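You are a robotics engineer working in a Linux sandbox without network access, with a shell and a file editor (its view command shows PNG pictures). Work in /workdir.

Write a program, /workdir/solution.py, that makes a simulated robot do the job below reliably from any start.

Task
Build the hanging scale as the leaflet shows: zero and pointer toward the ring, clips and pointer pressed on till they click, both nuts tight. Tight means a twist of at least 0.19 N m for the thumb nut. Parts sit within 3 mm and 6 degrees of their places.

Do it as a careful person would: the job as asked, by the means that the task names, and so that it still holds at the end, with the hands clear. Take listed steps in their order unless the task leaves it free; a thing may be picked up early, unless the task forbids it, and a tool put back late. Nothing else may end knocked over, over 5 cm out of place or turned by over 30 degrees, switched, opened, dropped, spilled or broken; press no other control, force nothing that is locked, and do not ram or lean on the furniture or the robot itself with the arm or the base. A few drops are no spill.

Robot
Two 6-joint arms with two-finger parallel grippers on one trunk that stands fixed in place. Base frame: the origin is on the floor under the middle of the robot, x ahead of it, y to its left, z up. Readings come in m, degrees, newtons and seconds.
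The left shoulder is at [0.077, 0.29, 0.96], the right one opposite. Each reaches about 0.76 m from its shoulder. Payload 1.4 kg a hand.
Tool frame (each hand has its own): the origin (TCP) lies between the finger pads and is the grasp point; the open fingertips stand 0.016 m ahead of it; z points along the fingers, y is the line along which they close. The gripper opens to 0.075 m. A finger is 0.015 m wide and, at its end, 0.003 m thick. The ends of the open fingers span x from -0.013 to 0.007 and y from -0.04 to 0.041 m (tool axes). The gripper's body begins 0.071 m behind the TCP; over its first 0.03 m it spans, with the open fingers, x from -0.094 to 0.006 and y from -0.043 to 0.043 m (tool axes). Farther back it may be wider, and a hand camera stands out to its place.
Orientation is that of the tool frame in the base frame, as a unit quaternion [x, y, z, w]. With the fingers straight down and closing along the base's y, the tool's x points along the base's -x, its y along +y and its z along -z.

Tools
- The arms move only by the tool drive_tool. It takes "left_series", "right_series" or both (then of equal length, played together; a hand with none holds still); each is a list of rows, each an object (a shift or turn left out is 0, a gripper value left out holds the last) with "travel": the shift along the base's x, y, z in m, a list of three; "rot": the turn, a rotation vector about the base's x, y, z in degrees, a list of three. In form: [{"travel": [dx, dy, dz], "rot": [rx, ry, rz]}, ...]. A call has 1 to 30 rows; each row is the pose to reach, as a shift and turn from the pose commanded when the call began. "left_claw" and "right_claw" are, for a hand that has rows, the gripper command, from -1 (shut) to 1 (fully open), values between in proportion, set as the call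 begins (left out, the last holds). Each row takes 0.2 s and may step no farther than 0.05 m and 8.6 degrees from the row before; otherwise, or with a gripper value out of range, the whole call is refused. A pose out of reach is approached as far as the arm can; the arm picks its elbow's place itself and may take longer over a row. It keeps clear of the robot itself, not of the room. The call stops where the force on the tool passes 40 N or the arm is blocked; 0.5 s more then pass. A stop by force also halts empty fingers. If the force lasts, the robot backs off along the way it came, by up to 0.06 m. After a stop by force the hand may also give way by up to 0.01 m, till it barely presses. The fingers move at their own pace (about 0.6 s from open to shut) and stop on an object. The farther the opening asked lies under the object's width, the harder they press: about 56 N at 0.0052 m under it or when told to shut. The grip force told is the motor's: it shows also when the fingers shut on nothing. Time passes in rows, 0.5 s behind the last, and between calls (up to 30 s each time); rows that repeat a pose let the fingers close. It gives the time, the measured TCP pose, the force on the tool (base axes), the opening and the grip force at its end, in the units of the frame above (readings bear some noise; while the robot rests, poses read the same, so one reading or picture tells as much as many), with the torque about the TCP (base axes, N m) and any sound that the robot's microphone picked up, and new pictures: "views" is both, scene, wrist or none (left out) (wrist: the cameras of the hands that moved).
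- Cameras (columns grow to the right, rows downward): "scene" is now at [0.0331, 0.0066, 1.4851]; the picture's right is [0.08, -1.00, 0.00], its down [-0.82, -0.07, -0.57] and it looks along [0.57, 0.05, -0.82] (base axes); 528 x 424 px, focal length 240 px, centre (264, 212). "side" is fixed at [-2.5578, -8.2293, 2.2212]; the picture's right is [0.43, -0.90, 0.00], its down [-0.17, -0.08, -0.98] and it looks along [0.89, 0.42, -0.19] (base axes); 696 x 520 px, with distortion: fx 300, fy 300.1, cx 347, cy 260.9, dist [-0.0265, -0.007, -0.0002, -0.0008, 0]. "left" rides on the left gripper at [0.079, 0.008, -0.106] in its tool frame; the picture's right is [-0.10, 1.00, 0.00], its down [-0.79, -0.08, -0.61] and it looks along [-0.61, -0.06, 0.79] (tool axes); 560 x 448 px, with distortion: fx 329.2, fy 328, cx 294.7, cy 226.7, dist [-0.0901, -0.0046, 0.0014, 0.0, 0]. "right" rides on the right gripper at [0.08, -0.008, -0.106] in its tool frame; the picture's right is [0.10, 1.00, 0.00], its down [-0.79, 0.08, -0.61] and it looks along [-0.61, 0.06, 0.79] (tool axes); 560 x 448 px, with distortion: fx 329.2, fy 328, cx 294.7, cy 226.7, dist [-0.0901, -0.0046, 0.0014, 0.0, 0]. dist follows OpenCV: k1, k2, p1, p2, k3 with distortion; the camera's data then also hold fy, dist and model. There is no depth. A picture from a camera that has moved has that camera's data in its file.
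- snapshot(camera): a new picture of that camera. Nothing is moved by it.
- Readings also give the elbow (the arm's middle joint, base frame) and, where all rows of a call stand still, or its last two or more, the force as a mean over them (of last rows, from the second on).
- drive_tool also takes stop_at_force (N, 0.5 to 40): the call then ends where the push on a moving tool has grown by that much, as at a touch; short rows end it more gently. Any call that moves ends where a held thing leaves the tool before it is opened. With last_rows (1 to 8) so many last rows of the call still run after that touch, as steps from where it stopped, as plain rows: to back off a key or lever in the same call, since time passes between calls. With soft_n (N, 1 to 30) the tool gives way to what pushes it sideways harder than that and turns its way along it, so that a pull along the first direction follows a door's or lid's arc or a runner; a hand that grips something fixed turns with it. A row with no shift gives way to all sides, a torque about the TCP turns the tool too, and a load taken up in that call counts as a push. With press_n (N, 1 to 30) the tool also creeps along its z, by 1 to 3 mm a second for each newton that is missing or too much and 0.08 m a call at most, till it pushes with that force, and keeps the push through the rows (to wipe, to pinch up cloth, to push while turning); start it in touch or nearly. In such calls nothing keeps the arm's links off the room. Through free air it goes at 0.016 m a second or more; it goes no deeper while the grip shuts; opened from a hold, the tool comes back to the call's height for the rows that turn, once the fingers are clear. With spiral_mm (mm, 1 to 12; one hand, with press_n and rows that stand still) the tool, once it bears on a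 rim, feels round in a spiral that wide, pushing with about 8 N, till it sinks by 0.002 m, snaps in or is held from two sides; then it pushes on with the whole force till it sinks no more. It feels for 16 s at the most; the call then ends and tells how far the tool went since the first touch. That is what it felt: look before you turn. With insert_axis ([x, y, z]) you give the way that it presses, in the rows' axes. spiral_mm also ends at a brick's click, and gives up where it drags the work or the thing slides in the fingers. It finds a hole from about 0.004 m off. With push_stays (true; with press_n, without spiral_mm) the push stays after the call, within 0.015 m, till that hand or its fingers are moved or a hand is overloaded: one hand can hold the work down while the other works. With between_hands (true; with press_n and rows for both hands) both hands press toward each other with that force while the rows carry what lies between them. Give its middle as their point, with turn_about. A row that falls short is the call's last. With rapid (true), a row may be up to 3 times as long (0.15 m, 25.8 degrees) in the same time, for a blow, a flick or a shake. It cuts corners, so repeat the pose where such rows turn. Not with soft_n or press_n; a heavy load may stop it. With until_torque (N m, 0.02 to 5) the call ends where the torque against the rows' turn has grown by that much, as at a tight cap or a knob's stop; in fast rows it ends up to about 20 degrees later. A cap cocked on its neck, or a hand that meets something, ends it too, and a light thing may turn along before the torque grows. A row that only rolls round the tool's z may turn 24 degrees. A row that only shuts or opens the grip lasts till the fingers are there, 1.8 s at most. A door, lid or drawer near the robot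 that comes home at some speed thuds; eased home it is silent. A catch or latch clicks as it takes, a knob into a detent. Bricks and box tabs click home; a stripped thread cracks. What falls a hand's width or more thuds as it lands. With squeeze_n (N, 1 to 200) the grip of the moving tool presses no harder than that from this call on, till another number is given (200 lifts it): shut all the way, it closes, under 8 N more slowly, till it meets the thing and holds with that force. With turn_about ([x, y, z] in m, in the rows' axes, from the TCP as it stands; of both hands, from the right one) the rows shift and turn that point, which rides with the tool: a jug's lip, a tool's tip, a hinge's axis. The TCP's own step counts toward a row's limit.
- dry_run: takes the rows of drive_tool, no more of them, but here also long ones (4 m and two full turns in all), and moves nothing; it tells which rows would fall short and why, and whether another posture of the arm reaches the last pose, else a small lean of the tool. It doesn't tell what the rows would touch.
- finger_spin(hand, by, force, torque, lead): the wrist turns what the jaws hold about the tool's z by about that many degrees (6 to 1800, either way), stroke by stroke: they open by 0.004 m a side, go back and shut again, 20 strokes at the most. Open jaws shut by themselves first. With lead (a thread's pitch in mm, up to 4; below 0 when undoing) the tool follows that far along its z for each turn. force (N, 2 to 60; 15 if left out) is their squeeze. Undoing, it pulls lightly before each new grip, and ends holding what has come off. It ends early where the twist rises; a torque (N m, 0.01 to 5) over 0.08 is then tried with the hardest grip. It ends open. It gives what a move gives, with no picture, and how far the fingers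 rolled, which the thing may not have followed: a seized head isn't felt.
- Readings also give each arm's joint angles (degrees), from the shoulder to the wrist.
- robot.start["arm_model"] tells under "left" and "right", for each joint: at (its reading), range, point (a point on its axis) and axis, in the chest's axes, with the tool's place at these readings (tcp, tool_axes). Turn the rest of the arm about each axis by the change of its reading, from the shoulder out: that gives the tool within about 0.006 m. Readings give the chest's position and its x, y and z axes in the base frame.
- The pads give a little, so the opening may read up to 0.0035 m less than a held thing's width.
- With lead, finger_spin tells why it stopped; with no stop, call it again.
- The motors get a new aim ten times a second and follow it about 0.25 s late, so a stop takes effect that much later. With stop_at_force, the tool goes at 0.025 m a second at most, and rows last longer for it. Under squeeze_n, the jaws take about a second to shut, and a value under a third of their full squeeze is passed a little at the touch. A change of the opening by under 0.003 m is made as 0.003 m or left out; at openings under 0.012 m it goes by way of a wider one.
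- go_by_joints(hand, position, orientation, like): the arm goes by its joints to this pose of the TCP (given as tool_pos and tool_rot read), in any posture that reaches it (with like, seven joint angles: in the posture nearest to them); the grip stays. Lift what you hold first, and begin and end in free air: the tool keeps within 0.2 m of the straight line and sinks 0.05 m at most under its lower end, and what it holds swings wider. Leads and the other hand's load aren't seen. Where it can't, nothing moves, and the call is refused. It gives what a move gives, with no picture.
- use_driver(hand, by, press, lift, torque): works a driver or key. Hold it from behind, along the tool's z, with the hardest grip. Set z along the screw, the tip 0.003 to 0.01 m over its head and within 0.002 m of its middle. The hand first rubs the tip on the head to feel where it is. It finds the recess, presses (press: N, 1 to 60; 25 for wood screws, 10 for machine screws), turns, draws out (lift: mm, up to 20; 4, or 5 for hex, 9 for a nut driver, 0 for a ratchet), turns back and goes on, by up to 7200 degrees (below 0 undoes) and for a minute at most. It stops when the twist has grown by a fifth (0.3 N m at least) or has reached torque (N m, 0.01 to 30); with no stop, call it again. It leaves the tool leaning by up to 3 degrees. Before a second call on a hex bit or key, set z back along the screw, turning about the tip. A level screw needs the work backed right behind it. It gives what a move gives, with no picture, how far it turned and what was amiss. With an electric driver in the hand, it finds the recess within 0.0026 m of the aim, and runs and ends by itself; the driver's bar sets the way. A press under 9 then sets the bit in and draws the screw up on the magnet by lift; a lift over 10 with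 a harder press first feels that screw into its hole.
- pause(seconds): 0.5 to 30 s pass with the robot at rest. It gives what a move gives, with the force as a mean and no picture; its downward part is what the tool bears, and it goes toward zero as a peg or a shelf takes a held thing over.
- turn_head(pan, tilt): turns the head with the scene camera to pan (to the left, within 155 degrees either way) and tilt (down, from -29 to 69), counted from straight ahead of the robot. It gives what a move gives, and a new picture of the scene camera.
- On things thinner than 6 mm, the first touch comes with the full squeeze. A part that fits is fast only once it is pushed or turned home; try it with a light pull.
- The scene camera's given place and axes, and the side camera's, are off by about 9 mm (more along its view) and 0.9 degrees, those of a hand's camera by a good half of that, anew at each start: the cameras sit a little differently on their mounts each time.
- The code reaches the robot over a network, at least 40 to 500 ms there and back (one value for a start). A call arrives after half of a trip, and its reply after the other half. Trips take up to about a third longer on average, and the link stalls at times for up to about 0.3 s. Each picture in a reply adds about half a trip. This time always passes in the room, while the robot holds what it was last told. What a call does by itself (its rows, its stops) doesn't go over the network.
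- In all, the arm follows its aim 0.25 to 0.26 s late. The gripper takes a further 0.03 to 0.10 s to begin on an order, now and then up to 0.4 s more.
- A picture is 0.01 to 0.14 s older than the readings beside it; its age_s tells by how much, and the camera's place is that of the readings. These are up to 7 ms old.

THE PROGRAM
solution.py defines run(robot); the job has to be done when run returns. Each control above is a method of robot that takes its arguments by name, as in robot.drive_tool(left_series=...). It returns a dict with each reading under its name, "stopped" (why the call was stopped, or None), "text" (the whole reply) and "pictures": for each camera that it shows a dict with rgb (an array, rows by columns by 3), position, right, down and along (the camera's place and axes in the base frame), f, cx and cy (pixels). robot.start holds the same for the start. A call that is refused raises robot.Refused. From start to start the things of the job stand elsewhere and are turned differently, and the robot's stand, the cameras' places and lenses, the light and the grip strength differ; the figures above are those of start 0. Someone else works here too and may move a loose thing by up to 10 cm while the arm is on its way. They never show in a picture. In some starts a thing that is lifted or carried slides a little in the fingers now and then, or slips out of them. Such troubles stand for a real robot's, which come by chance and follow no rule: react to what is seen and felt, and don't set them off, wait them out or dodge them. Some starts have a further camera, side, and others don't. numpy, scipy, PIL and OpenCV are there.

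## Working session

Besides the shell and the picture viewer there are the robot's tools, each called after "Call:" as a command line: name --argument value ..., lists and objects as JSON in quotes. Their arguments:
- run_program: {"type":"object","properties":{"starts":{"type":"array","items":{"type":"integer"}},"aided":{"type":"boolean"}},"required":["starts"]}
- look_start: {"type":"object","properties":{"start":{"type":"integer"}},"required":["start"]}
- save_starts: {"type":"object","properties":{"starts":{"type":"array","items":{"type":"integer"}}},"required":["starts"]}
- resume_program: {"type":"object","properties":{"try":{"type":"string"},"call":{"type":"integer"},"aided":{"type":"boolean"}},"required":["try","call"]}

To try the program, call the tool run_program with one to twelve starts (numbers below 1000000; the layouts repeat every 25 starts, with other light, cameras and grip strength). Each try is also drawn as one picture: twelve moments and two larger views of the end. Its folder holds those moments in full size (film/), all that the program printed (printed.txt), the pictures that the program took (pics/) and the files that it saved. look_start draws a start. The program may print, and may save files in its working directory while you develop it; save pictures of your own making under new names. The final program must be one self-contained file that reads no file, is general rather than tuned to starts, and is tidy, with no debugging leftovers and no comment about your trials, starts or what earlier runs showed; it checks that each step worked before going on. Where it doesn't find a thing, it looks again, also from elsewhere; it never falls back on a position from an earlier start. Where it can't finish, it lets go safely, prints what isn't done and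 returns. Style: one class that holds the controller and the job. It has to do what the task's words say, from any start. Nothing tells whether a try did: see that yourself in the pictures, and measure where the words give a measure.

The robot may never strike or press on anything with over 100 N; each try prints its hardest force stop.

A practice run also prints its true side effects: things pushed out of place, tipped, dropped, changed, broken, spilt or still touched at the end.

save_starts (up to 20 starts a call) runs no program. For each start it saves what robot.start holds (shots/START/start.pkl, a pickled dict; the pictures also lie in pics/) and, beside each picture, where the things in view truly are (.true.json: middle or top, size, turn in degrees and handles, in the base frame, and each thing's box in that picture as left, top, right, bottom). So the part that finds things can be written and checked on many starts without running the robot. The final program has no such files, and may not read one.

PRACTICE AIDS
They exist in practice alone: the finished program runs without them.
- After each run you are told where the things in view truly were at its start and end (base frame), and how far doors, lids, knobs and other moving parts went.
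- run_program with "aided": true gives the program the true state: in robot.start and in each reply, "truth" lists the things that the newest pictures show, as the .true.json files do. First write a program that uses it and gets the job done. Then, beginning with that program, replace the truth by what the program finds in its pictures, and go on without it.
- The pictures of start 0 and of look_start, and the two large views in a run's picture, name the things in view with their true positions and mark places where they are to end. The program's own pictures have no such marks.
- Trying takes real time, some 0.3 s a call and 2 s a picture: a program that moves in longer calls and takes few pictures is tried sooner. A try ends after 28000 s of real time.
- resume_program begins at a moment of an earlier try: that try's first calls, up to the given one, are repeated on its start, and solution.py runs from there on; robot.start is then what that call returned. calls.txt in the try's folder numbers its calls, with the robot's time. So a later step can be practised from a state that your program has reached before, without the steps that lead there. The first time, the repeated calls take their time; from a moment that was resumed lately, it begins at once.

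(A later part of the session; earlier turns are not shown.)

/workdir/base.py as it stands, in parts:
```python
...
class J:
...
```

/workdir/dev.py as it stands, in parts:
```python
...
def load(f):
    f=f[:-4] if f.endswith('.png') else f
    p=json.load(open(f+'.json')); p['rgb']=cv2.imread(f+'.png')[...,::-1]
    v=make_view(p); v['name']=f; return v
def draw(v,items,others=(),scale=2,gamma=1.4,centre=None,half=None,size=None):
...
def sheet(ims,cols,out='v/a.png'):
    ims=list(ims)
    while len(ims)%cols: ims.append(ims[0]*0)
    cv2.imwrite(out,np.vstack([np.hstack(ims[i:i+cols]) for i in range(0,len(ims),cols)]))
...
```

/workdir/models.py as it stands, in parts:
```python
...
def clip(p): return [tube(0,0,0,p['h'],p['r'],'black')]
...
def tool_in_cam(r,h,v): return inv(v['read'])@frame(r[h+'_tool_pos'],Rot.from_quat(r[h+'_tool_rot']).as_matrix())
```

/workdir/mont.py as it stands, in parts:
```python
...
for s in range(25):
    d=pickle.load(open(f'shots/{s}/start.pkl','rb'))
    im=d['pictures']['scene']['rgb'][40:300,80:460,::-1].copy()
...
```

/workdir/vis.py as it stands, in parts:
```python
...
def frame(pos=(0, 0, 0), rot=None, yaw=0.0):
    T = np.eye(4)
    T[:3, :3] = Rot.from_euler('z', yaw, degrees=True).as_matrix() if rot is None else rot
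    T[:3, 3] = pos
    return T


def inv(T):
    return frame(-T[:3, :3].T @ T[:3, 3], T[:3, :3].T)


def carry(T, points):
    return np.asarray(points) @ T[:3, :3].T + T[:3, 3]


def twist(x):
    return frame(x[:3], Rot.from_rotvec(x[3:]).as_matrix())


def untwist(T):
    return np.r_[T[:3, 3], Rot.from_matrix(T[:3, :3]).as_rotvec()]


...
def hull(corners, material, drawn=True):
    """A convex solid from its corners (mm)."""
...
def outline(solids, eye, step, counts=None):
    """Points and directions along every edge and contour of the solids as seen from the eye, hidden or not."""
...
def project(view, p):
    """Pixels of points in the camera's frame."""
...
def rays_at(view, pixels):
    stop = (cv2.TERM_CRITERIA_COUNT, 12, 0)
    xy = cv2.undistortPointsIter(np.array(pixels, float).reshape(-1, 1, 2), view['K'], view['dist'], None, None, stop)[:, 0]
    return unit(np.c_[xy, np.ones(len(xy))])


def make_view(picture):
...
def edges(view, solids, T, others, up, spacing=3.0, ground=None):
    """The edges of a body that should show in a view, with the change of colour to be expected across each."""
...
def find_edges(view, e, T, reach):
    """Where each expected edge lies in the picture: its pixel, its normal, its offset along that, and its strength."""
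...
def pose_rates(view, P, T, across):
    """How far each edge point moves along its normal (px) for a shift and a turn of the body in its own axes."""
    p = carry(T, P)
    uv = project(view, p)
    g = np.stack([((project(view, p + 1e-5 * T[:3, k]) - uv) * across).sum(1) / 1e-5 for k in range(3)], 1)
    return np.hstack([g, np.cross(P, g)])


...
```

```bash
cd /workdir; cat kin.py calib.py calib2.py shapefit.py fitall.py; cat tile.py crop.py; python -c "
import pickle;p=pickle.load(open('params.pkl','rb'))
for k,v in p.items(): print(k,{a:round(float(b),2) for a,b in v.items()})"; ls runs; ls shots/0 shots/0/pics
```

```text
import numpy as np, pickle
from scipy.spatial.transform import Rotation as Rot
DOWN=Rot.from_quat([0,1,0,0])
class Arm:
    def __init__(s,m,chest=(0,0,0.96)):
        s.idx=[0,1,3,4,5,6]
        s.at=np.array(m['at'])[s.idx]; s.rng=np.array(m['range'])[s.idx]
        s.pt=np.array(m['point'])[s.idx]+chest; s.ax=np.array(m['axis'])[s.idx]
        s.ax/=np.linalg.norm(s.ax,axis=1)[:,None]
        s.tcp=np.array(m['tcp'])+chest; s.R0=Rot.from_matrix(np.array(m['tool_axes']).T).as_matrix()
    def fk(s,q,full=False):
        R=np.eye(3);t=np.zeros(3);P=[];A=[]
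        for i in range(6):
            p=R@s.pt[i]+t;a=R@s.ax[i];P.append(p);A.append(a)
            Q=Rot.from_rotvec(a*np.radians(q[i]-s.at[i])).as_matrix()
            R=Q@R;t=Q@(t-p)+p
        p=R@s.tcp+t;R=R@s.R0
        return (p,R,np.array(P),np.array(A)) if full else (p,R)
    def ik(s,p,R,q0,lim=True):
        q=np.array(q0,float)
        for _ in range(60):
            pp,RR,P,A=s.fk(q,True)
            e=np.r_[p-pp,0.2*Rot.from_matrix(R@RR.T).as_rotvec()]
            if np.linalg.norm(e)<1e-5:break
            J=np.vstack([np.cross(A,pp-P).T,0.2*A.T])
            dq=np.linalg.solve(J.T@J+1e-5*np.eye(6),J.T@e)
            dq*=min(1,0.3/np.abs(dq).max())
            q+=np.degrees(dq)
            if lim:q=np.clip(q,s.rng[:,0],s.rng[:,1])
        return q,np.linalg.norm(e)
if __name__=='__main__':
    d=pickle.load(open('shots/5/start.pkl','rb'))
    a=Arm(d['arm_model']['right'])
    np.set_printoptions(precision=3,suppress=True,linewidth=200)
    print(a.fk([17.0, 40.2, 79.8, 21.5, 101.1, 13.4]))
    for p in ([0.55,0,0.95],[0.68,0.03,0.95],[0.75,0.03,0.95]):
        print(a.ik(np.array(p),(Rot.from_euler('y',-40,degrees=True)*DOWN).as_matrix(),a.at))
    for yaw in (0,90,-90,180):
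      print('yaw',yaw)
      for z in (0.75,0.8,0.85,0.9,0.95):
        out=[]
        for y in (-0.5,-0.3,-0.1,0.0,0.1,0.2,0.3):
            best=0
            q=a.at.copy(); q[5]=np.clip(q[5]-yaw,-110,110)
            for x in np.arange(0.2,0.9,0.02):
                q,e=a.ik(np.array([x,y,z]),(Rot.from_euler('z',yaw,degrees=True)*DOWN).as_matrix(),q)
                if e<1e-3:best=x
            out.append(best)
        print(z,np.array(out))
from shapefit import *
from kin import Arm
PP=pickle.load(open('params.pkl','rb')); S=M.case(PP['case'])
out={}
for run in sorted(glob.glob('runs/011_*')):
    run=run[5:]; V=gather('case',[run]); refit(V,S,True); refit(V,S)
    st=pickle.load(open(f'runs/{run}/recs.pkl','rb'))['start']
    out[run]=dict(start=st,V=[dict(T=v['T'],read=v['read'],cov=v['fit']['cov'],share=v['fit']['share'],rec={k:x for k,x in v['rec'].items() if k not in('pictures','truth')}) for v in V])
pickle.dump(out,open('calib.pkl','wb'))
from dev import *
import pickle, models as M
from kin import Arm
from scipy.optimize import least_squares
D=pickle.load(open('calib.pkl','rb'))
def grav(a,q):
    p,R,P,A=a.fk(q,True); W=p-.1665*R[:,2]-.0437*R[:,0]
    pts=[((P[1]+P[2])/2,1.3,2),((P[2]+P[3])/2,.9,3),((P[3]+W)/2,.45,4),(W,.4,5),(W+.07*R[:,2],.5,6)]
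    return np.array([sum(np.cross(c-P[i],[0,0,-9.8*m])@A[i] for c,m,n in pts if i<n) for i in range(6)])
for mode in (0,1,2):
 print('mode',mode)
 for run,d in D.items():
  for h in('left','right'):
    a=Arm(d['start']['arm_model'][h],np.array(d['start']['chest position'])); rows=[]; qp=None
    for v in d['V']:
        r=v['rec']
        if r['hand']!=h: continue
        tool=frame(r[h+'_tool_pos'],Rot.from_quat(r[h+'_tool_rot']).as_matrix()); q=np.array(r[h+'_joint angles'])[a.idx]
        q,_=a.ik(tool[:3,3],tool[:3,:3],q,False); dq=np.zeros(6) if qp is None else np.sign(q-qp); qp=q
        if v['share']<.5 or not isinstance(r['tag'],str): continue
        rows.append((q,dq,grav(a,q),inv(tool)@v['read'],M.true_pose(r['thing']),v['T']))
    def res(x):
        o=[]
        for q,dq,g,X,Tc,T in rows:
            p,R=a.fk(q+x[:6]+(mode>0)*x[12:18]*g+(mode>1)*x[18:24]*dq); C=frame(p,R)@X@twist(x[6:12]*np.r_[[1e-3]*3,[.01745]*3])
            e=untwist(inv(T)@inv(C)@Tc@twist(x[24:30]*np.r_[[1e-3]*3,[.01745]*3])); o+=list(e*np.r_[[1e3]*3,[57.3*3]*3])
        return np.r_[o,x[:6]/10,x[6:12]/5,x[12:24]/2,x[24:27],x[27:30]*5]
    s=least_squares(res,np.zeros(30)); e=s.fun[:6*len(rows)].reshape(-1,6)
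    print(run[9:],h[0],'rms',e.std(0)/[1,1,1,3,3,3],'off',s.x[:6],'mount',s.x[6:12],*(['g',s.x[13:17]] if mode==1 else []),*(['b',s.x[18:24]] if mode>1 else []))
from dev import *
import models as M, pickle
from scipy.optimize import least_squares
def gather(name,runs):
    out=[]
    for run in runs:
        for r in pickle.load(open(f'runs/{run}/recs.pkl','rb'))['recs']:
            if M.NAMES[r['thing']['name']]!=name: continue
            h=r['hand']; v=make_view(r['pictures'][h]); v['rec']=r; v['run']=run
            v['others']=[(M.fingers(r[h+'_grip_width']),M.tool_in_cam(r,h,v))]
            v['T']=inv(v['read'])@M.true_pose(r['thing']); v['up']=v['read'][2,:3]; v['ground']='wood' if name in('pinion','bridge') else None
            out.append(v)
    return out
def refit(V,solids,first=False,rot=.05):
    for v in V:
        f=fit(v,solids,v['T'],[.02,.02,.02,rot,rot,.1],v['others'],v['up'],reaches=(10,6,4,3,2) if first else (3,2),search=45 if first else 0,ground=v['ground'])
        v['T']=f['T']; v['fit']=f
def shape(V,build,p,fixed,rounds=(4,3,2,2)):
    keys=[k for k in p if k not in fixed]; p=dict(p); p0=dict(p)
    for reach in rounds:
        S=build(p); n=len(keys); H=np.zeros((n+6*len(V),)*2); rows=[]
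        for i,v in enumerate(V):
            e=edges(v,S,v['T'],v['others'],v['up'],2.0,v['ground'])
            uv,ac,off,st=find_edges(v,e,v['T'],reach); J=np.zeros((len(uv),len(H)))
            J[:,n+6*i:n+6*i+6]=pose_rates(v,e['P'],v['T'],ac)
            for j,k in enumerate(keys):
                Q=outline(build(dict(p,**{k:p[k]+.01})),inv(v['T'])[:3,3],1,e['counts'])[0][e['index']]
                J[:,j]=((project(v,carry(v['T'],Q))-uv)*ac).sum(1)/.01
            rows.append((J,off,st))
        J,off,st=[np.concatenate(a) for a in zip(*rows)]; x=np.zeros(len(H))
        pr=np.diag(np.r_[np.full(n,1/.5**2),np.tile([1/.005**2]*3+[1/.01**2]*2+[1/.05**2],len(V))])
        for _ in range(5):
            m=off-J@x; w=np.minimum(st/.08,1)/(1+(m/(.3*reach))**2)**2/(.4*reach)**2
            H=J.T@(w[:,None]*J)+pr; x=np.linalg.solve(H,J.T@(w*off))
        for j,k in enumerate(keys): p[k]+=x[j]
        for i,v in enumerate(V): v['T']=v['T']@twist(x[n+6*i:n+6*i+6])
    sd=np.sqrt(np.diag(np.linalg.inv(H)))
    print(' '.join('%s=%.2f%s'%(k,p[k],'?' if sd[j]>.15 else '') for j,k in enumerate(keys)))
    return p
from shapefit import *
import sys
runs=['009_start16','009_start8','010_start1']
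FIX=dict(case=['ex','sz'],hanger=['w','t'],hookbar=['w','t'],spring=['ey'],pinion=['tz'],bridge=['l'],clip=['r'],nut=['h'],pointer=['l'],dial=['R','t'],cover=['ex'])
try: PP=pickle.load(open('params.pkl','rb'))
except: PP=dict(M.P0)
ims=[]
for name in sys.argv[1:]:
    V=gather(name,runs); p=PP[name]; build=getattr(M,name)
    if name=='case':
        for k,T in pickle.load(open('caseT.pkl','rb')).items():
            v=load(f'runs/006_start18/pics/{k}_left'); v.update(T=T@frame((0,0,-.0036)),up=v['read'][2,:3],ground=None)
            v['others']=[(M.fingers(.075),inv(frame(M.CAM['left'],np.array([[-.1,.995,0],[-.786,-.079,-.613],[-.61,-.061,.79]]).T)))]; V.append(v)
    if name=='nut':
        for v in V:
            best=None
            for yaw in range(0,360,15):
                T=inv(v['read'])@frame(v['rec']['thing']['centre'],yaw=yaw)@frame(rot=Rot.from_euler('y',90,degrees=True).as_matrix())@frame((0,0,-.0165))
                f=fit(v,build(p),T,[.02]*3+[.1]*3,v['others'],v['up'],search=40,reaches=(5,3))
                if best is None or f['share']>best['share']: best=f
            v['T']=best['T']
    else: refit(V,build(p),True,.02)
    V=[v for v in V if v.get('fit',{'share':1})['share']>.2]
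    print(name,len(V),end=': '); p=shape(V,build,p,FIX[name],(6,5,4,3,3,2,2)); refit(V,build(p),rot=.02); print('   ',np.array([v['fit']['share'] for v in V]))
    PP[name]=p
    ims+=[draw(v,[(build(p),v['T'])],v['others'],size=400) for v in (V[0],V[len(V)//2+1])]
pickle.dump(PP,open('params.pkl','wb')); sheet(ims,4)
import sys,cv2,numpy as np
# tile.py out cols scale rot180 files...
out,cols,sc,rot=sys.argv[1],int(sys.argv[2]),float(sys.argv[3]),int(sys.argv[4])
ims=[]
for f in sys.argv[5:]:
    im=cv2.imread(f)
    if rot and 'scene' not in f: im=im[::-1,::-1].copy()
    im=cv2.resize(im,(int(560*sc),int(448*sc)),interpolation=cv2.INTER_CUBIC if sc>1 else cv2.INTER_AREA)
    cv2.putText(im,f.split('/')[-1][:-4],(3,14),0,0.5,(0,255,255),1)
    ims.append(im)
while len(ims)%cols: ims.append(ims[0]*0)
cv2.imwrite(out,np.vstack([np.hstack(ims[i:i+cols]) for i in range(0,len(ims),cols)]))
import sys,cv2,numpy as np
# crop.py out cols size  file:cx:cy:half[:gain] ... (coordinates in the 180-rotated picture)
out,cols,size=sys.argv[1],int(sys.argv[2]),int(sys.argv[3])
ims=[]
for a in sys.argv[4:]:
    p=a.split(':'); im=cv2.imread(p[0])
    if 'scene' not in p[0]: im=im[::-1,::-1]
    cx,cy,h=map(int,p[1:4]); g=float(p[4]) if len(p)>4 else 1
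    im=cv2.copyMakeBorder(im,300,300,300,300,0)[cy+300-h:cy+300+h,cx+300-h:cx+300+h]
    im=np.clip(255*(im/255.)**(1/g),0,255).astype(np.uint8)
    ims.append(cv2.resize(im,(size,size),interpolation=cv2.INTER_CUBIC))
while len(ims)%cols: ims.append(ims[0]*0)
cv2.imwrite(out,np.vstack([np.hstack(ims[i:i+cols]) for i in range(0,len(ims),cols)]))
case {'fl': 5.21, 'Ri': 81.68, 'Ro': 85.33, 'sf': 6.63, 'sn': 7.83, 'H': 46.94, 'ex': 118.0, 'ew': 12.34, 'e0': 40.64, 'e1': 46.28, 'sx': 106.04, 'sz': 65.5, 'sr': 2.97, 'px': 57.9, 'pz0': 23.02, 'pr0': 5.76, 'pz': 35.41, 'pr': 2.92, 'lx': 53.92, 'lz': 42.91, 'lr': 3.31, 'fy': 52.26, 'ny': 47.91, 'fz': 16.55, 'fr': 2.79, 'cz': 24.08, 'cr': 2.25}
hanger {'w': 41.0, 'bw': 4.85, 't': 6.0, 'b': 8.93, 'bt': 6.55, 'hr': 3.27, 'sw': 3.99, 'ry': 68.19, 'ro': 18.81, 'ri': 11.97, 'r0': -0.7, 'r1': 5.93, 'px': 34.12, 'py': 0.22, 'pz': 16.42, 'pr': 2.01}
hookbar {'w': 41.0, 'bw': 5.33, 't': 6.0, 'b': 9.66, 'bt': 6.48, 'hr': 3.18, 'sw': 4.04, 'sy': 51.94, 'rx': 0.74, 'ry': 67.9, 'ro': 15.94, 'ri': 11.12, 'r0': -2.36, 'r1': 4.67, 'k0': 7.69, 'k1': 15.85, 'ky': 75.55, 'kt': 6.32, 'px': 33.88, 'py': -0.22, 'pz': 15.17, 'pr': 1.88}
spring {'r': 6.52, 'l': 34.01, 'ey': 50.0, 'e0': 1.19, 'e1': 3.42, 'ro': 5.31, 'ri': 3.21}
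pinion {'gz': 9.95, 'gr': 7.49, 'sz': 52.83, 'sr': 5.71, 'tz': 60.0, 'tr': 2.83}
bridge {'l': 68.0, 'w': 10.05, 't': 5.25, 'cr': 6.26, 'hx': 57.88, 'hr': 3.09}
clip {'h': 12.0, 'r': 8.0}
nut {'z': 21.05, 'sr': 5.72, 'h': 33.0, 'r': 12.68, 'hr': 3.3}
pointer {'h': 11.19, 'r': 7.81, 'w0': 3.59, 'w1': 0.8, 'l': 70.0, 'z0': -0.01, 'z1': 1.73, 'w2': 3.67, 'w3': 6.15, 'm': 24.88}
dial {'t': 2.0, 'R': 80.5, 'R1': 78.0, 'R0': 75.26, 'h': 10.33, 'r': 13.52, 'b': 6.78}
cover {'h0': 27.0, 'Ro': 86.0, 'Ri': 82.0, 'h': 30.0, 'Rt': 83.0, 'Rg': 77.0, 'ex': 119.0, 'ew': 11.0, 'et': 8.0, 'sx': 107.0, 'hr': 3.5}
003_start5
004_start18
005_start18
006_start18
007_start18
008_start18
009_start16
009_start8
010_start1
011_start16
011_start2
011_start8
012_start2
shots/0:
pics
start.pkl

shots/0/pics:
000_left.json
000_left.png
000_left.true.json
000_right.json
000_right.png
000_right.true.json
000_scene.json
000_scene.png
000_scene.true.json
000_side.json
000_side.png
000_side.true.json
```

View /workdir/start0/pics/000_scene.png

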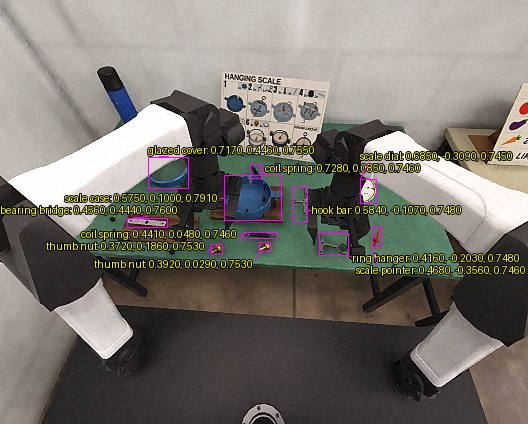

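```bash
cd /workdir; ls runs/006_start18/pics/*.png | wc -l; python tile.py v/a.png 6 0.45 1 $(ls runs/006_start18/pics/*.png | grep -v side | head -30)
```

```text
25
```

View /workdir/v/a.png

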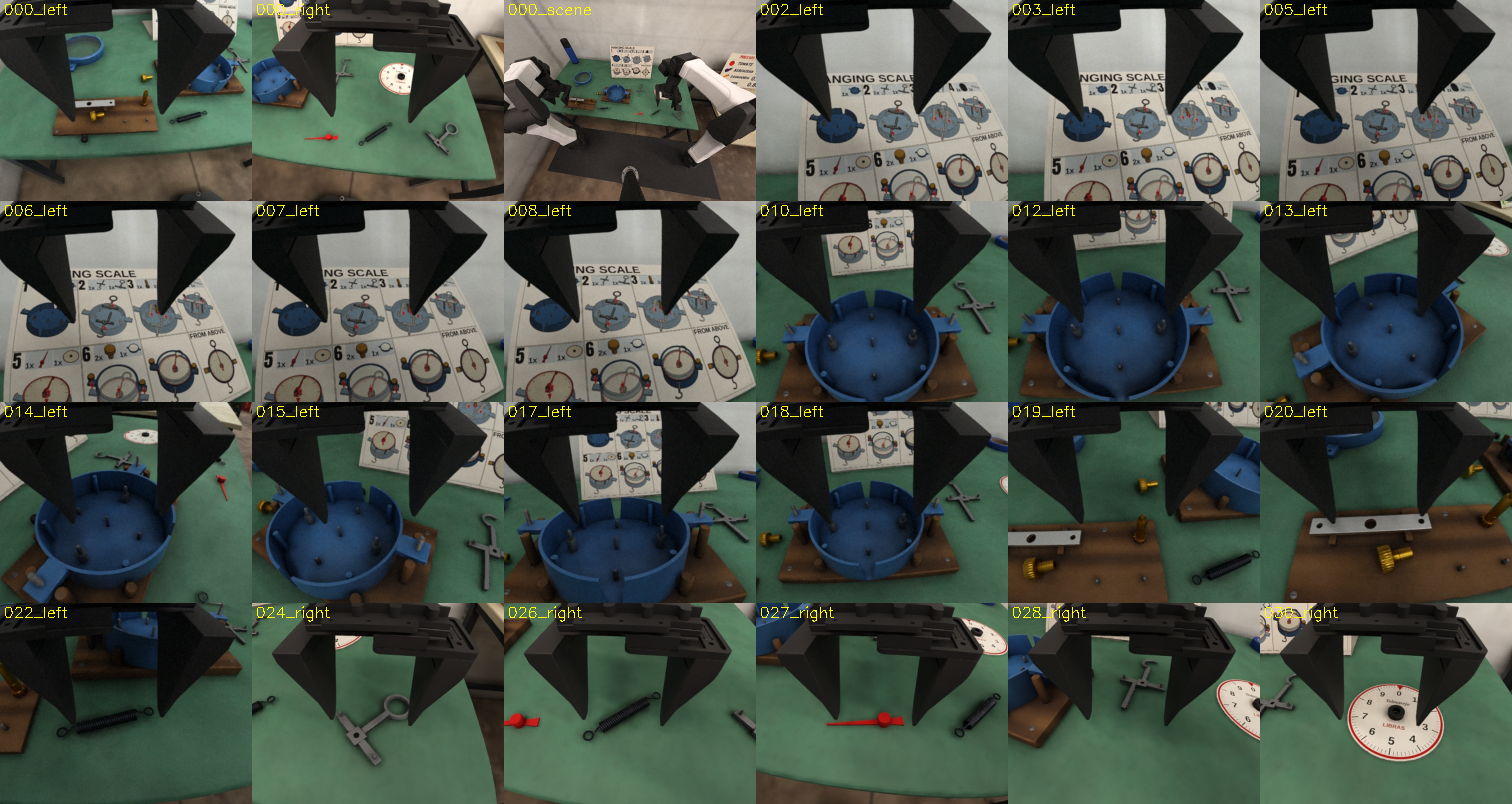

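```bash
cd /workdir; ls runs/007_start18/pics/*.png runs/008_start18/pics/*.png; python crop.py v/a.png 3 520 runs/007_start18/pics/002_right.png:280:200:240:2.2 runs/007_start18/pics/005_right.png:280:200:200:2.2 runs/007_start18/pics/006_right.png:280:200:200:2.2 runs/008_start18/pics/004_right.png:280:224:224:2.2 runs/008_start18/pics/006_right.png:280:224:224:2.2 runs/008_start18/pics/009_right.png:280:224:224:2.2
```

```text
runs/007_start18/pics/000_left.png
runs/007_start18/pics/000_right.png
runs/007_start18/pics/000_scene.png
runs/007_start18/pics/000_side.png
runs/007_start18/pics/002_right.png
runs/007_start18/pics/003_right.png
runs/007_start18/pics/005_right.png
runs/007_start18/pics/006_right.png
runs/007_start18/pics/011_right.png
runs/008_start18/pics/000_left.png
runs/008_start18/pics/000_right.png
runs/008_start18/pics/000_scene.png
runs/008_start18/pics/000_side.png
runs/008_start18/pics/004_right.png
runs/008_start18/pics/006_right.png
runs/008_start18/pics/009_right.png
runs/008_start18/pics/012_left.png
runs/008_start18/pics/014_left.png
runs/008_start18/pics/015_left.png
runs/008_start18/pics/016_left.png
runs/008_start18/pics/017_left.png
runs/008_start18/pics/017_scene.png
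runs/008_start18/pics/018_left.png
runs/008_start18/pics/018_scene.png
runs/008_start18/pics/019_left.png
runs/008_start18/pics/019_scene.png
runs/008_start18/pics/021_left.png
runs/008_start18/pics/021_scene.png
```

View /workdir/v/a.png

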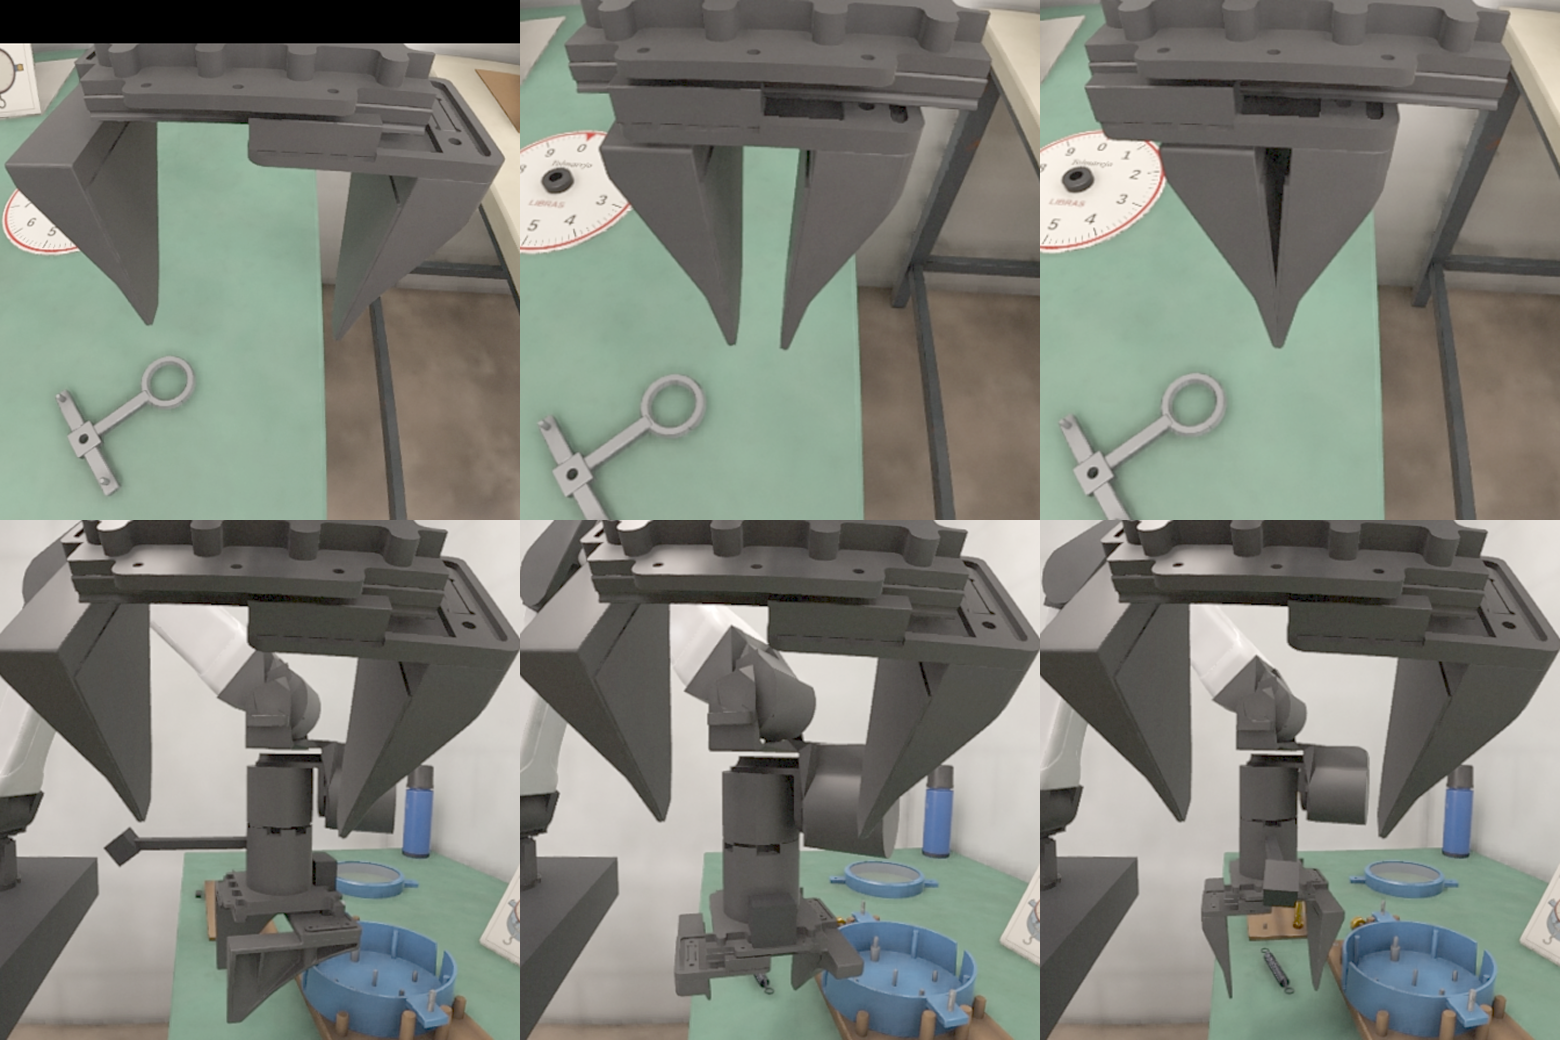

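```bash
cd /workdir; cat > grid.py <<'E'
import sys,cv2,numpy as np
# grid.py out cols scale file:x0:y0:x1:y1[:gamma] (rotated coords) with tick grid
out,cols,sc=sys.argv[1],int(sys.argv[2]),float(sys.argv[3]); ims=[]
for a in sys.argv[4:]:
    p=a.split(':'); im=cv2.imread(p[0])[::-1,::-1]; x0,y0,x1,y1=map(int,p[1:5]); g=float(p[5]) if len(p)>5 else 1
    im=np.clip(255*(im[y0:y1,x0:x1]/255.)**(1/g),0,255).astype(np.uint8); im=cv2.resize(im,None,fx=sc,fy=sc,interpolation=cv2.INTER_CUBIC)
    for x in range((x0+19)//20*20,x1,20):
        cv2.putText(im,str(x),(int((x-x0+.5)*sc)-10,10),0,.35,(0,255,255),1)
        for y in range((y0+19)//20*20,y1,20):
            cv2.circle(im,(int((x-x0+.5)*sc),int((y-y0+.5)*sc)),1,(0,0,255),-1); cv2.putText(im,str(y),(0,int((y-y0+.5)*sc)+4),0,.35,(0,255,255),1)
    ims.append(im)
while len(ims)%cols: ims.append(ims[0]*0)
cv2.imwrite(out,np.vstack([np.hstack(ims[i:i+cols]) for i in range(0,len(ims),cols)]))
E
P=runs/007_start18/pics; python grid.py v/a.png 1 3 $P/002_right.png:20:40:520:290:2.0 $P/005_right.png:20:40:520:290:2.0; cat runs/007_start18/calls.txt | cut -c1-200; cat runs/007_start18/printed.txt | head -20
```

```text
1 2.8 s drive_tool
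2 3.9 s drive_tool
3 5.3 s drive_tool
4 6.7 s drive_tool
5 8.1 s drive_tool
6 9.7 s drive_tool
7 12.6 s drive_tool
8 15.4 s drive_tool
9 15.4 s snapshot
Traceback (most recent call last):
  File "solution.py", line 42, in run
    j.last=robot.snapshot(camera='right'); log('snap',j.last['left_tool_pos'],j.last['left_tool_rot'])
                                                      ~~~~~~^^^^^^^^^^^^^^^^^
KeyError: 'left_tool_pos'
```

View /workdir/v/a.png

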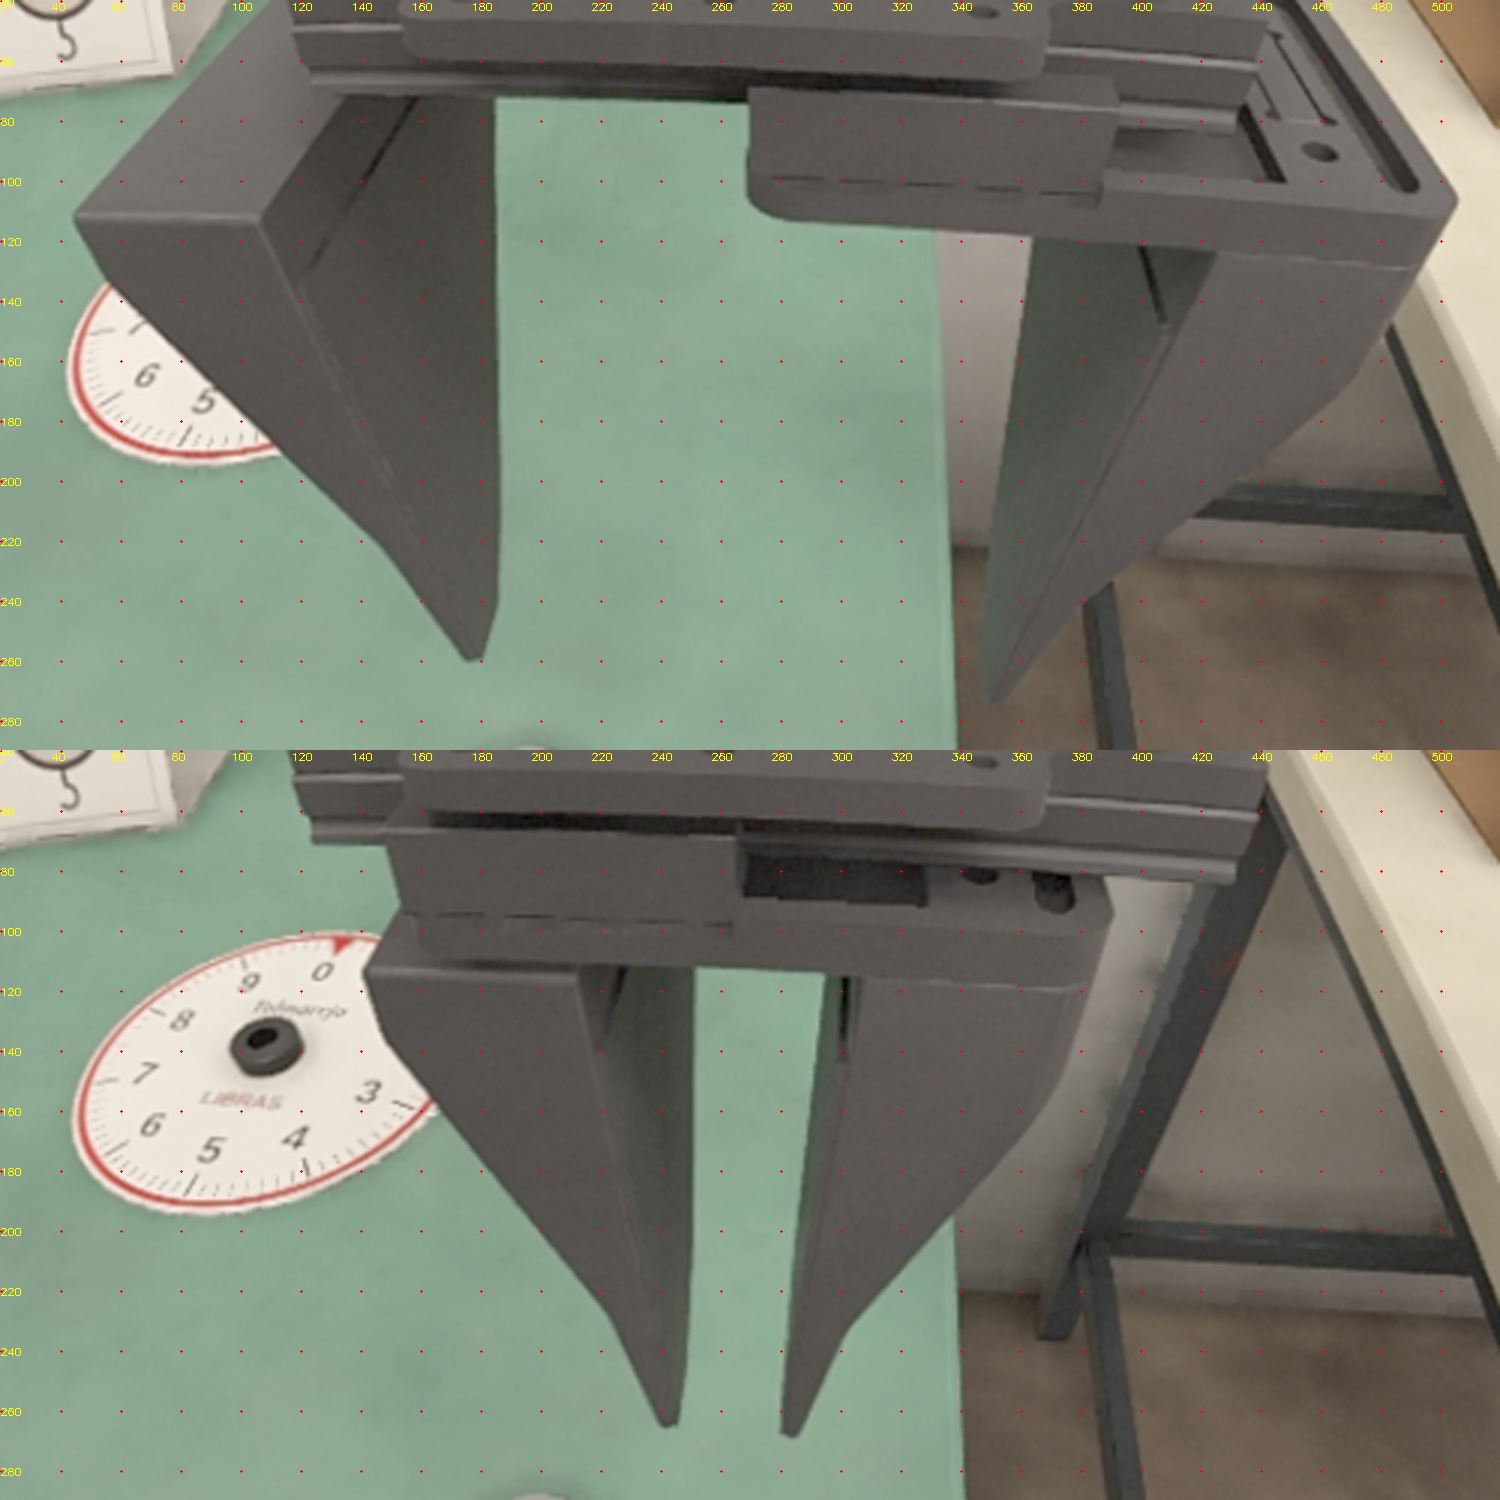

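```bash
cd /workdir; cat runs/007_start18/log.txt | cut -c1-160 | head; cat > t.py <<'E'
from dev import *
import pickle
v=load('runs/007_start18/pics/002_right')
d=pickle.load(open('shots/18/start.pkl','rb'))
for h in('left','right'):
    X=inv(frame(d[h+'_tool_pos'],Rot.from_quat(d[h+'_tool_rot']).as_matrix()))@make_view(d['pictures'][h])['read']; print(X.round(4).tolist())
def ray(uv): return X[:3,:3]@rays_at(v,np.array([559,447])-np.array([uv],float))[0]
def tri(a,b,s,w=.015):
    r1,r2=ray(a),ray(b); sh=np.array([0,s*(.075-w)/2,0])
    t=np.linalg.lstsq(np.c_[r1,-r2],sh,rcond=None)[0]; p=X[:3,3]+t[0]*r1; q=X[:3,3]+t[1]*r2+sh
    p=(p+q)/2; return np.array([p[0],s*p[1]-.0375,p[2]])*1e3
for n,a,b in [('A',(45,112),(141,113)),('B',(107,113),(212,116)),('C',(56,134),(148,136)),('K',(147,221),(223,228)),('to',(175,260),(240,265)),('ti',(180,259),(245,264)),('i1',(185,240),(248,243))]: print(n,tri(a,b,1))
for n,a,b in [('ti',(348,272),(280,268)),('to',(353,274),(286,268)),('K',(381,240),(302,234)),('C',(469,168),(366,161)),('A',(492,129),(380,119)),('A2',(505,106),(391,94)),('B',(426,124),(307,116)),('P',(269,103),(154,93)),('P2',(270,69),(149,64))]: print(n,tri(a,b,-1))
for uv in [(185,240),(186,210),(185,150),(185,72)]:
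    r=ray(uv); print(uv,(X[:3,3]+r*(.0375-X[1,3])/r[1])*1e3)
print(d['arm_model']['left'])
E
python t.py
```

```text
right [ 0.42 -0.45  0.88] [0.4182, -0.4516, 0.8809] [-20.5, 37.5, 0.0, 77.2, 64.9, 90.3, -20.4] None []
grip 0.075 0.0
grip 0.0379 0.1
grip 0.015 0.1
grip 0.0 43.9
grip 0.075 0.1
right [ 0.36 -0.12  0.93] [0.361, -0.1198, 0.9288] [20.7, 4.0, 0.0, 115.9, 37.5, 56.8, -52.3] None []
left [0.38 0.13 0.88] [0.3788, 0.1291, 0.8806] [25.2, 31.1, 0.0, 87.5, 61.2, 89.8, 25.1] None []
[[-0.0952, -0.7876, -0.6088, 0.0807], [0.9955, -0.075, -0.0586, 0.0081], [0.0005, -0.6116, 0.7911, -0.1059], [0.0, 0.0, 0.0, 1.0]]
[[0.0979, -0.7877, -0.6082, 0.0803], [0.9952, 0.0773, 0.06, -0.0073], [-0.0002, -0.6112, 0.7915, -0.1067], [0.0, 0.0, 0.0, 1.0]]
A [  6.75  26.43 -54.69]
B [  6.9    6.44 -54.84]
C [  7.28  26.32 -47.14]
K [ 8.47  7.93 -6.7 ]
to [ 7.79  3.31 22.35]
ti [ 7.03  1.14 22.36]
i1 [-3.21  1.06 21.18]
ti [ 7.61 -0.34 21.17]
to [ 6.82  2.34 23.06]
K [ 7.02  7.   -4.62]
C [  7.67  21.76 -43.88]
A [  6.15  22.49 -56.88]
A2 [  3.63  24.1  -62.64]
B [  8.59   3.56 -57.99]
P [  6.81 -36.17 -60.53]
P2 [  4.82 -36.23 -67.99]
(185, 240) [-0.88 37.5  18.59]
(186, 210) [-10.68  37.5    8.56]
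(185, 150) [-25.87  37.5  -13.92]
(185, 72) [-44.26  37.5  -39.9 ]
{'at': [-34.29, 4.48, 0.0, 99.65, 75.59, 90.52, -34.03], 'range': [[-148.0, 173.0], [-88.0, 118.0], [0.0, 0.0], [2.0, 175.0], [-88.0, 88.0], [2.0, 178.0], [-118.0, 118.0]], 'point': [[0.06, 0.3, -0.0409], [0.0765, 0.3112, 0.0], [0.0765, 0.3112, 0.0], [0.0936, 0.3229, 0.2632], [0.3019, 0.465, 0.2616], [0.3349, 0.4875, 0.1878], [0.3022, 0.4656, 0.1523]], 'axis': [[0.0, 0.0, -1.0], [-0.5634, 0.8262, 0.0], [0.0, 0.0, 0.0], [-0.5634, 0.8262, 0.0], [-0.5634, 0.8262, 0.0], [0.8262, 0.5634, 0.0051], [0.0009, -0.0103, 0.9999]], 'slides': [False, False, False, False, False, False, False], 'tcp': [0.2581, 0.4667, 0.0213], 'tool_axes': [[-1.0, -0.0047, 0.0008], [-0.0047, 0.9999, 0.0103], [-0.0009, 0.0103, -0.9999]]}
```

```bash
cd /workdir; cat > ffit.py <<'E'
from shapefit import *
def fingers(p,opening):
    s=[]; g=opening/MM/2
    L=[(16,p['b0'],p['u0']),(p['z1'],p['b1'],None),(p['z2'],None,p['u2']),(-52,p['b3'],p['u3'])]
    L[1]=(p['z1'],p['b1'],np.interp(p['z1'],[p['z2'],16],[p['u2'],p['u0']])); L[2]=(p['z2'],np.interp(p['z2'],[-52,p['z1']],[p['b3'],p['b1']]),p['u2'])
    for k in(-1,1):
        for a,b in zip(L,L[1:]):
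            s.append(hull([(x,k*(g+y),z) for z,back,u in (a,b) for x in(p['f'],back) for y in(p['i'],u+(k*p['d'] if z==-52 else 0))],'hand'))
        s.append(hull([(x,k*(g+y),z) for z in(-52,-64) for x in(p['f'],-70) for y in(0,25)],'hand',False))
    s.append(hull([(x,y,z) for z in(-62,-75) for x in(8,-40) for y in(-g-25,-g+40)],'hand',False))
    s.append(hull([(x,y,z) for z in(-72,-100) for x in(3,-60) for y in(-45,45)],'hand',False))
    return s
p=dict(b0=-6,u0=2.7,z1=2,b1=-15,z2=-11,u2=7.5,b3=-52,u3=24,f=7,i=0.01,d=1.)
V=[]
for s in range(25):
    d=pickle.load(open(f'shots/{s}/start.pkl','rb'))
    for h in('left','right'):
        v=make_view(d['pictures'][h]); v['T0']=v['T']=M.tool_in_cam(d,h,v); v['w']=.075; v['g']=len(V); V.append(v)
for k,w in(('002',.075),('003',.0379),('005',.015),('006',0)):
    v=load(f'runs/007_start18/pics/{k}_right'); v['T0']=v['T']=V[37]['T0']; v['w']=w; v['g']=37; V.append(v)
def prior(T0):
    # camera error -> tool pose covariance
    C=inv(T0); A=np.eye(6); A[:3,:3]=A[3:,3:]=C[:3,:3]; A[:3,3:]=np.cross(C[:3,3],C[:3,:3].T).T
    return A@np.diag(np.r_[.003,.003,.005,.006,.006,.006]**2)@A.T
if __name__=='__main__':
  for it in range(3):
    for v in V:
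        f=fit(v,fingers(p,v['w']),v['T0'],prior(v['T0']),up=v['read'][2,:3],reaches=(12,8,5,3,2) if it==0 else (3,2),search=25 if it==0 else 0,start=v['T']); v['T']=f['T']; v['fit']=f
    for v in V[50:]: v['T']=V[50]['T']
    keys=list(p)
    for reach in (4,3,2):
        n=len(keys); N=n+300; H=np.zeros((N,N)); g=np.zeros(N); H[:n,:n]=np.eye(n)/4
        for i,v in enumerate(V):
            if i==37: continue
            S=fingers(p,v['w']); e=edges(v,S,v['T'],(),v['read'][2,:3],3.)
            uv,ac,off,st=find_edges(v,e,v['T'],reach); J=np.zeros((len(uv),N)); o=n+6*v['g']
            J[:,o:o+6]=pose_rates(v,e['P'],v['T'],ac)
            for j,k in enumerate(keys):
                Q=outline(fingers(dict(p,**{k:p[k]+.01}),v['w']),inv(v['T'])[:3,3],1,e['counts'])[0][e['index']]
                J[:,j]=((project(v,carry(v['T'],Q))-uv)*ac).sum(1)/.01
            w=np.minimum(st/.08,1)/(1+(off/(.4*reach))**2)**2/(.4*reach)**2*(4 if i>=50 else 1)
            H+=J.T@(w[:,None]*J); g+=J.T@(w*off)
            if i<=50:
                pr=np.linalg.inv(prior(v['T0'])); H[o:o+6,o:o+6]+=pr; g[o:o+6]-=pr@untwist(inv(v['T0'])@v['T'])
        x=np.linalg.solve(H,g)
        for j,k in enumerate(keys): p[k]+=x[j]
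        for v in V: v['T']=v['T']@twist(x[n+6*v['g']:n+6*v['g']+6])
    print({k:round(float(x),2) for k,x in p.items()})
  E=np.array([untwist(v['T0']@inv(v['T'])) for v in V[:50]])*np.r_[[1e3]*3,[57.3]*3]
  print(E.mean(0),E.std(0),np.array([v['fit']['share'] for v in V]))
  sheet([draw(v,[(fingers(p,v['w']),v['T'])],size=520,centre=(290,270),half=240,gamma=2) for v in V[2:4]+V[50:]],3)
E
time python ffit.py
```

```text
{'b0': -4.27, 'u0': 2.8, 'z1': 4.62, 'b1': -14.82, 'z2': -9.93, 'u2': 7.22, 'b3': -52.69, 'u3': 24.4, 'f': 6.76, 'i': 0.25, 'd': 0.24}
{'b0': -4.08, 'u0': 2.85, 'z1': 6.0, 'b1': -13.82, 'z2': -9.78, 'u2': 7.22, 'b3': -52.9, 'u3': 24.55, 'f': 6.67, 'i': 0.24, 'd': 0.12}
{'b0': -3.94, 'u0': 2.87, 'z1': 7.31, 'b1': -12.87, 'z2': -9.63, 'u2': 7.2, 'b3': -53.02, 'u3': 24.6, 'f': 6.61, 'i': 0.23, 'd': 0.11}
[ 0.71 -0.31  0.86  0.02  0.08  0.01] [3.58 3.33 5.02 0.28 0.34 0.3 ] [0.9  0.8  0.83 0.89 0.89 0.86 0.87 0.84 0.86 0.88 0.86 0.89 0.79 0.88 0.87 0.52 0.88 0.88 0.86 0.85 0.49 0.91 0.81 0.87 0.85 0.9  0.83 0.9  0.88 0.91 0.84 0.91 0.87 0.88 0.78 0.93 0.51 0.87 0.87
 0.93 0.87 0.9  0.84 0.89 0.91 0.91 0.89 0.88 0.91 0.89 0.77 0.76 0.86 0.51]
real	0m30.905s
user	0m53.347s
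sys	0m0.928s
```

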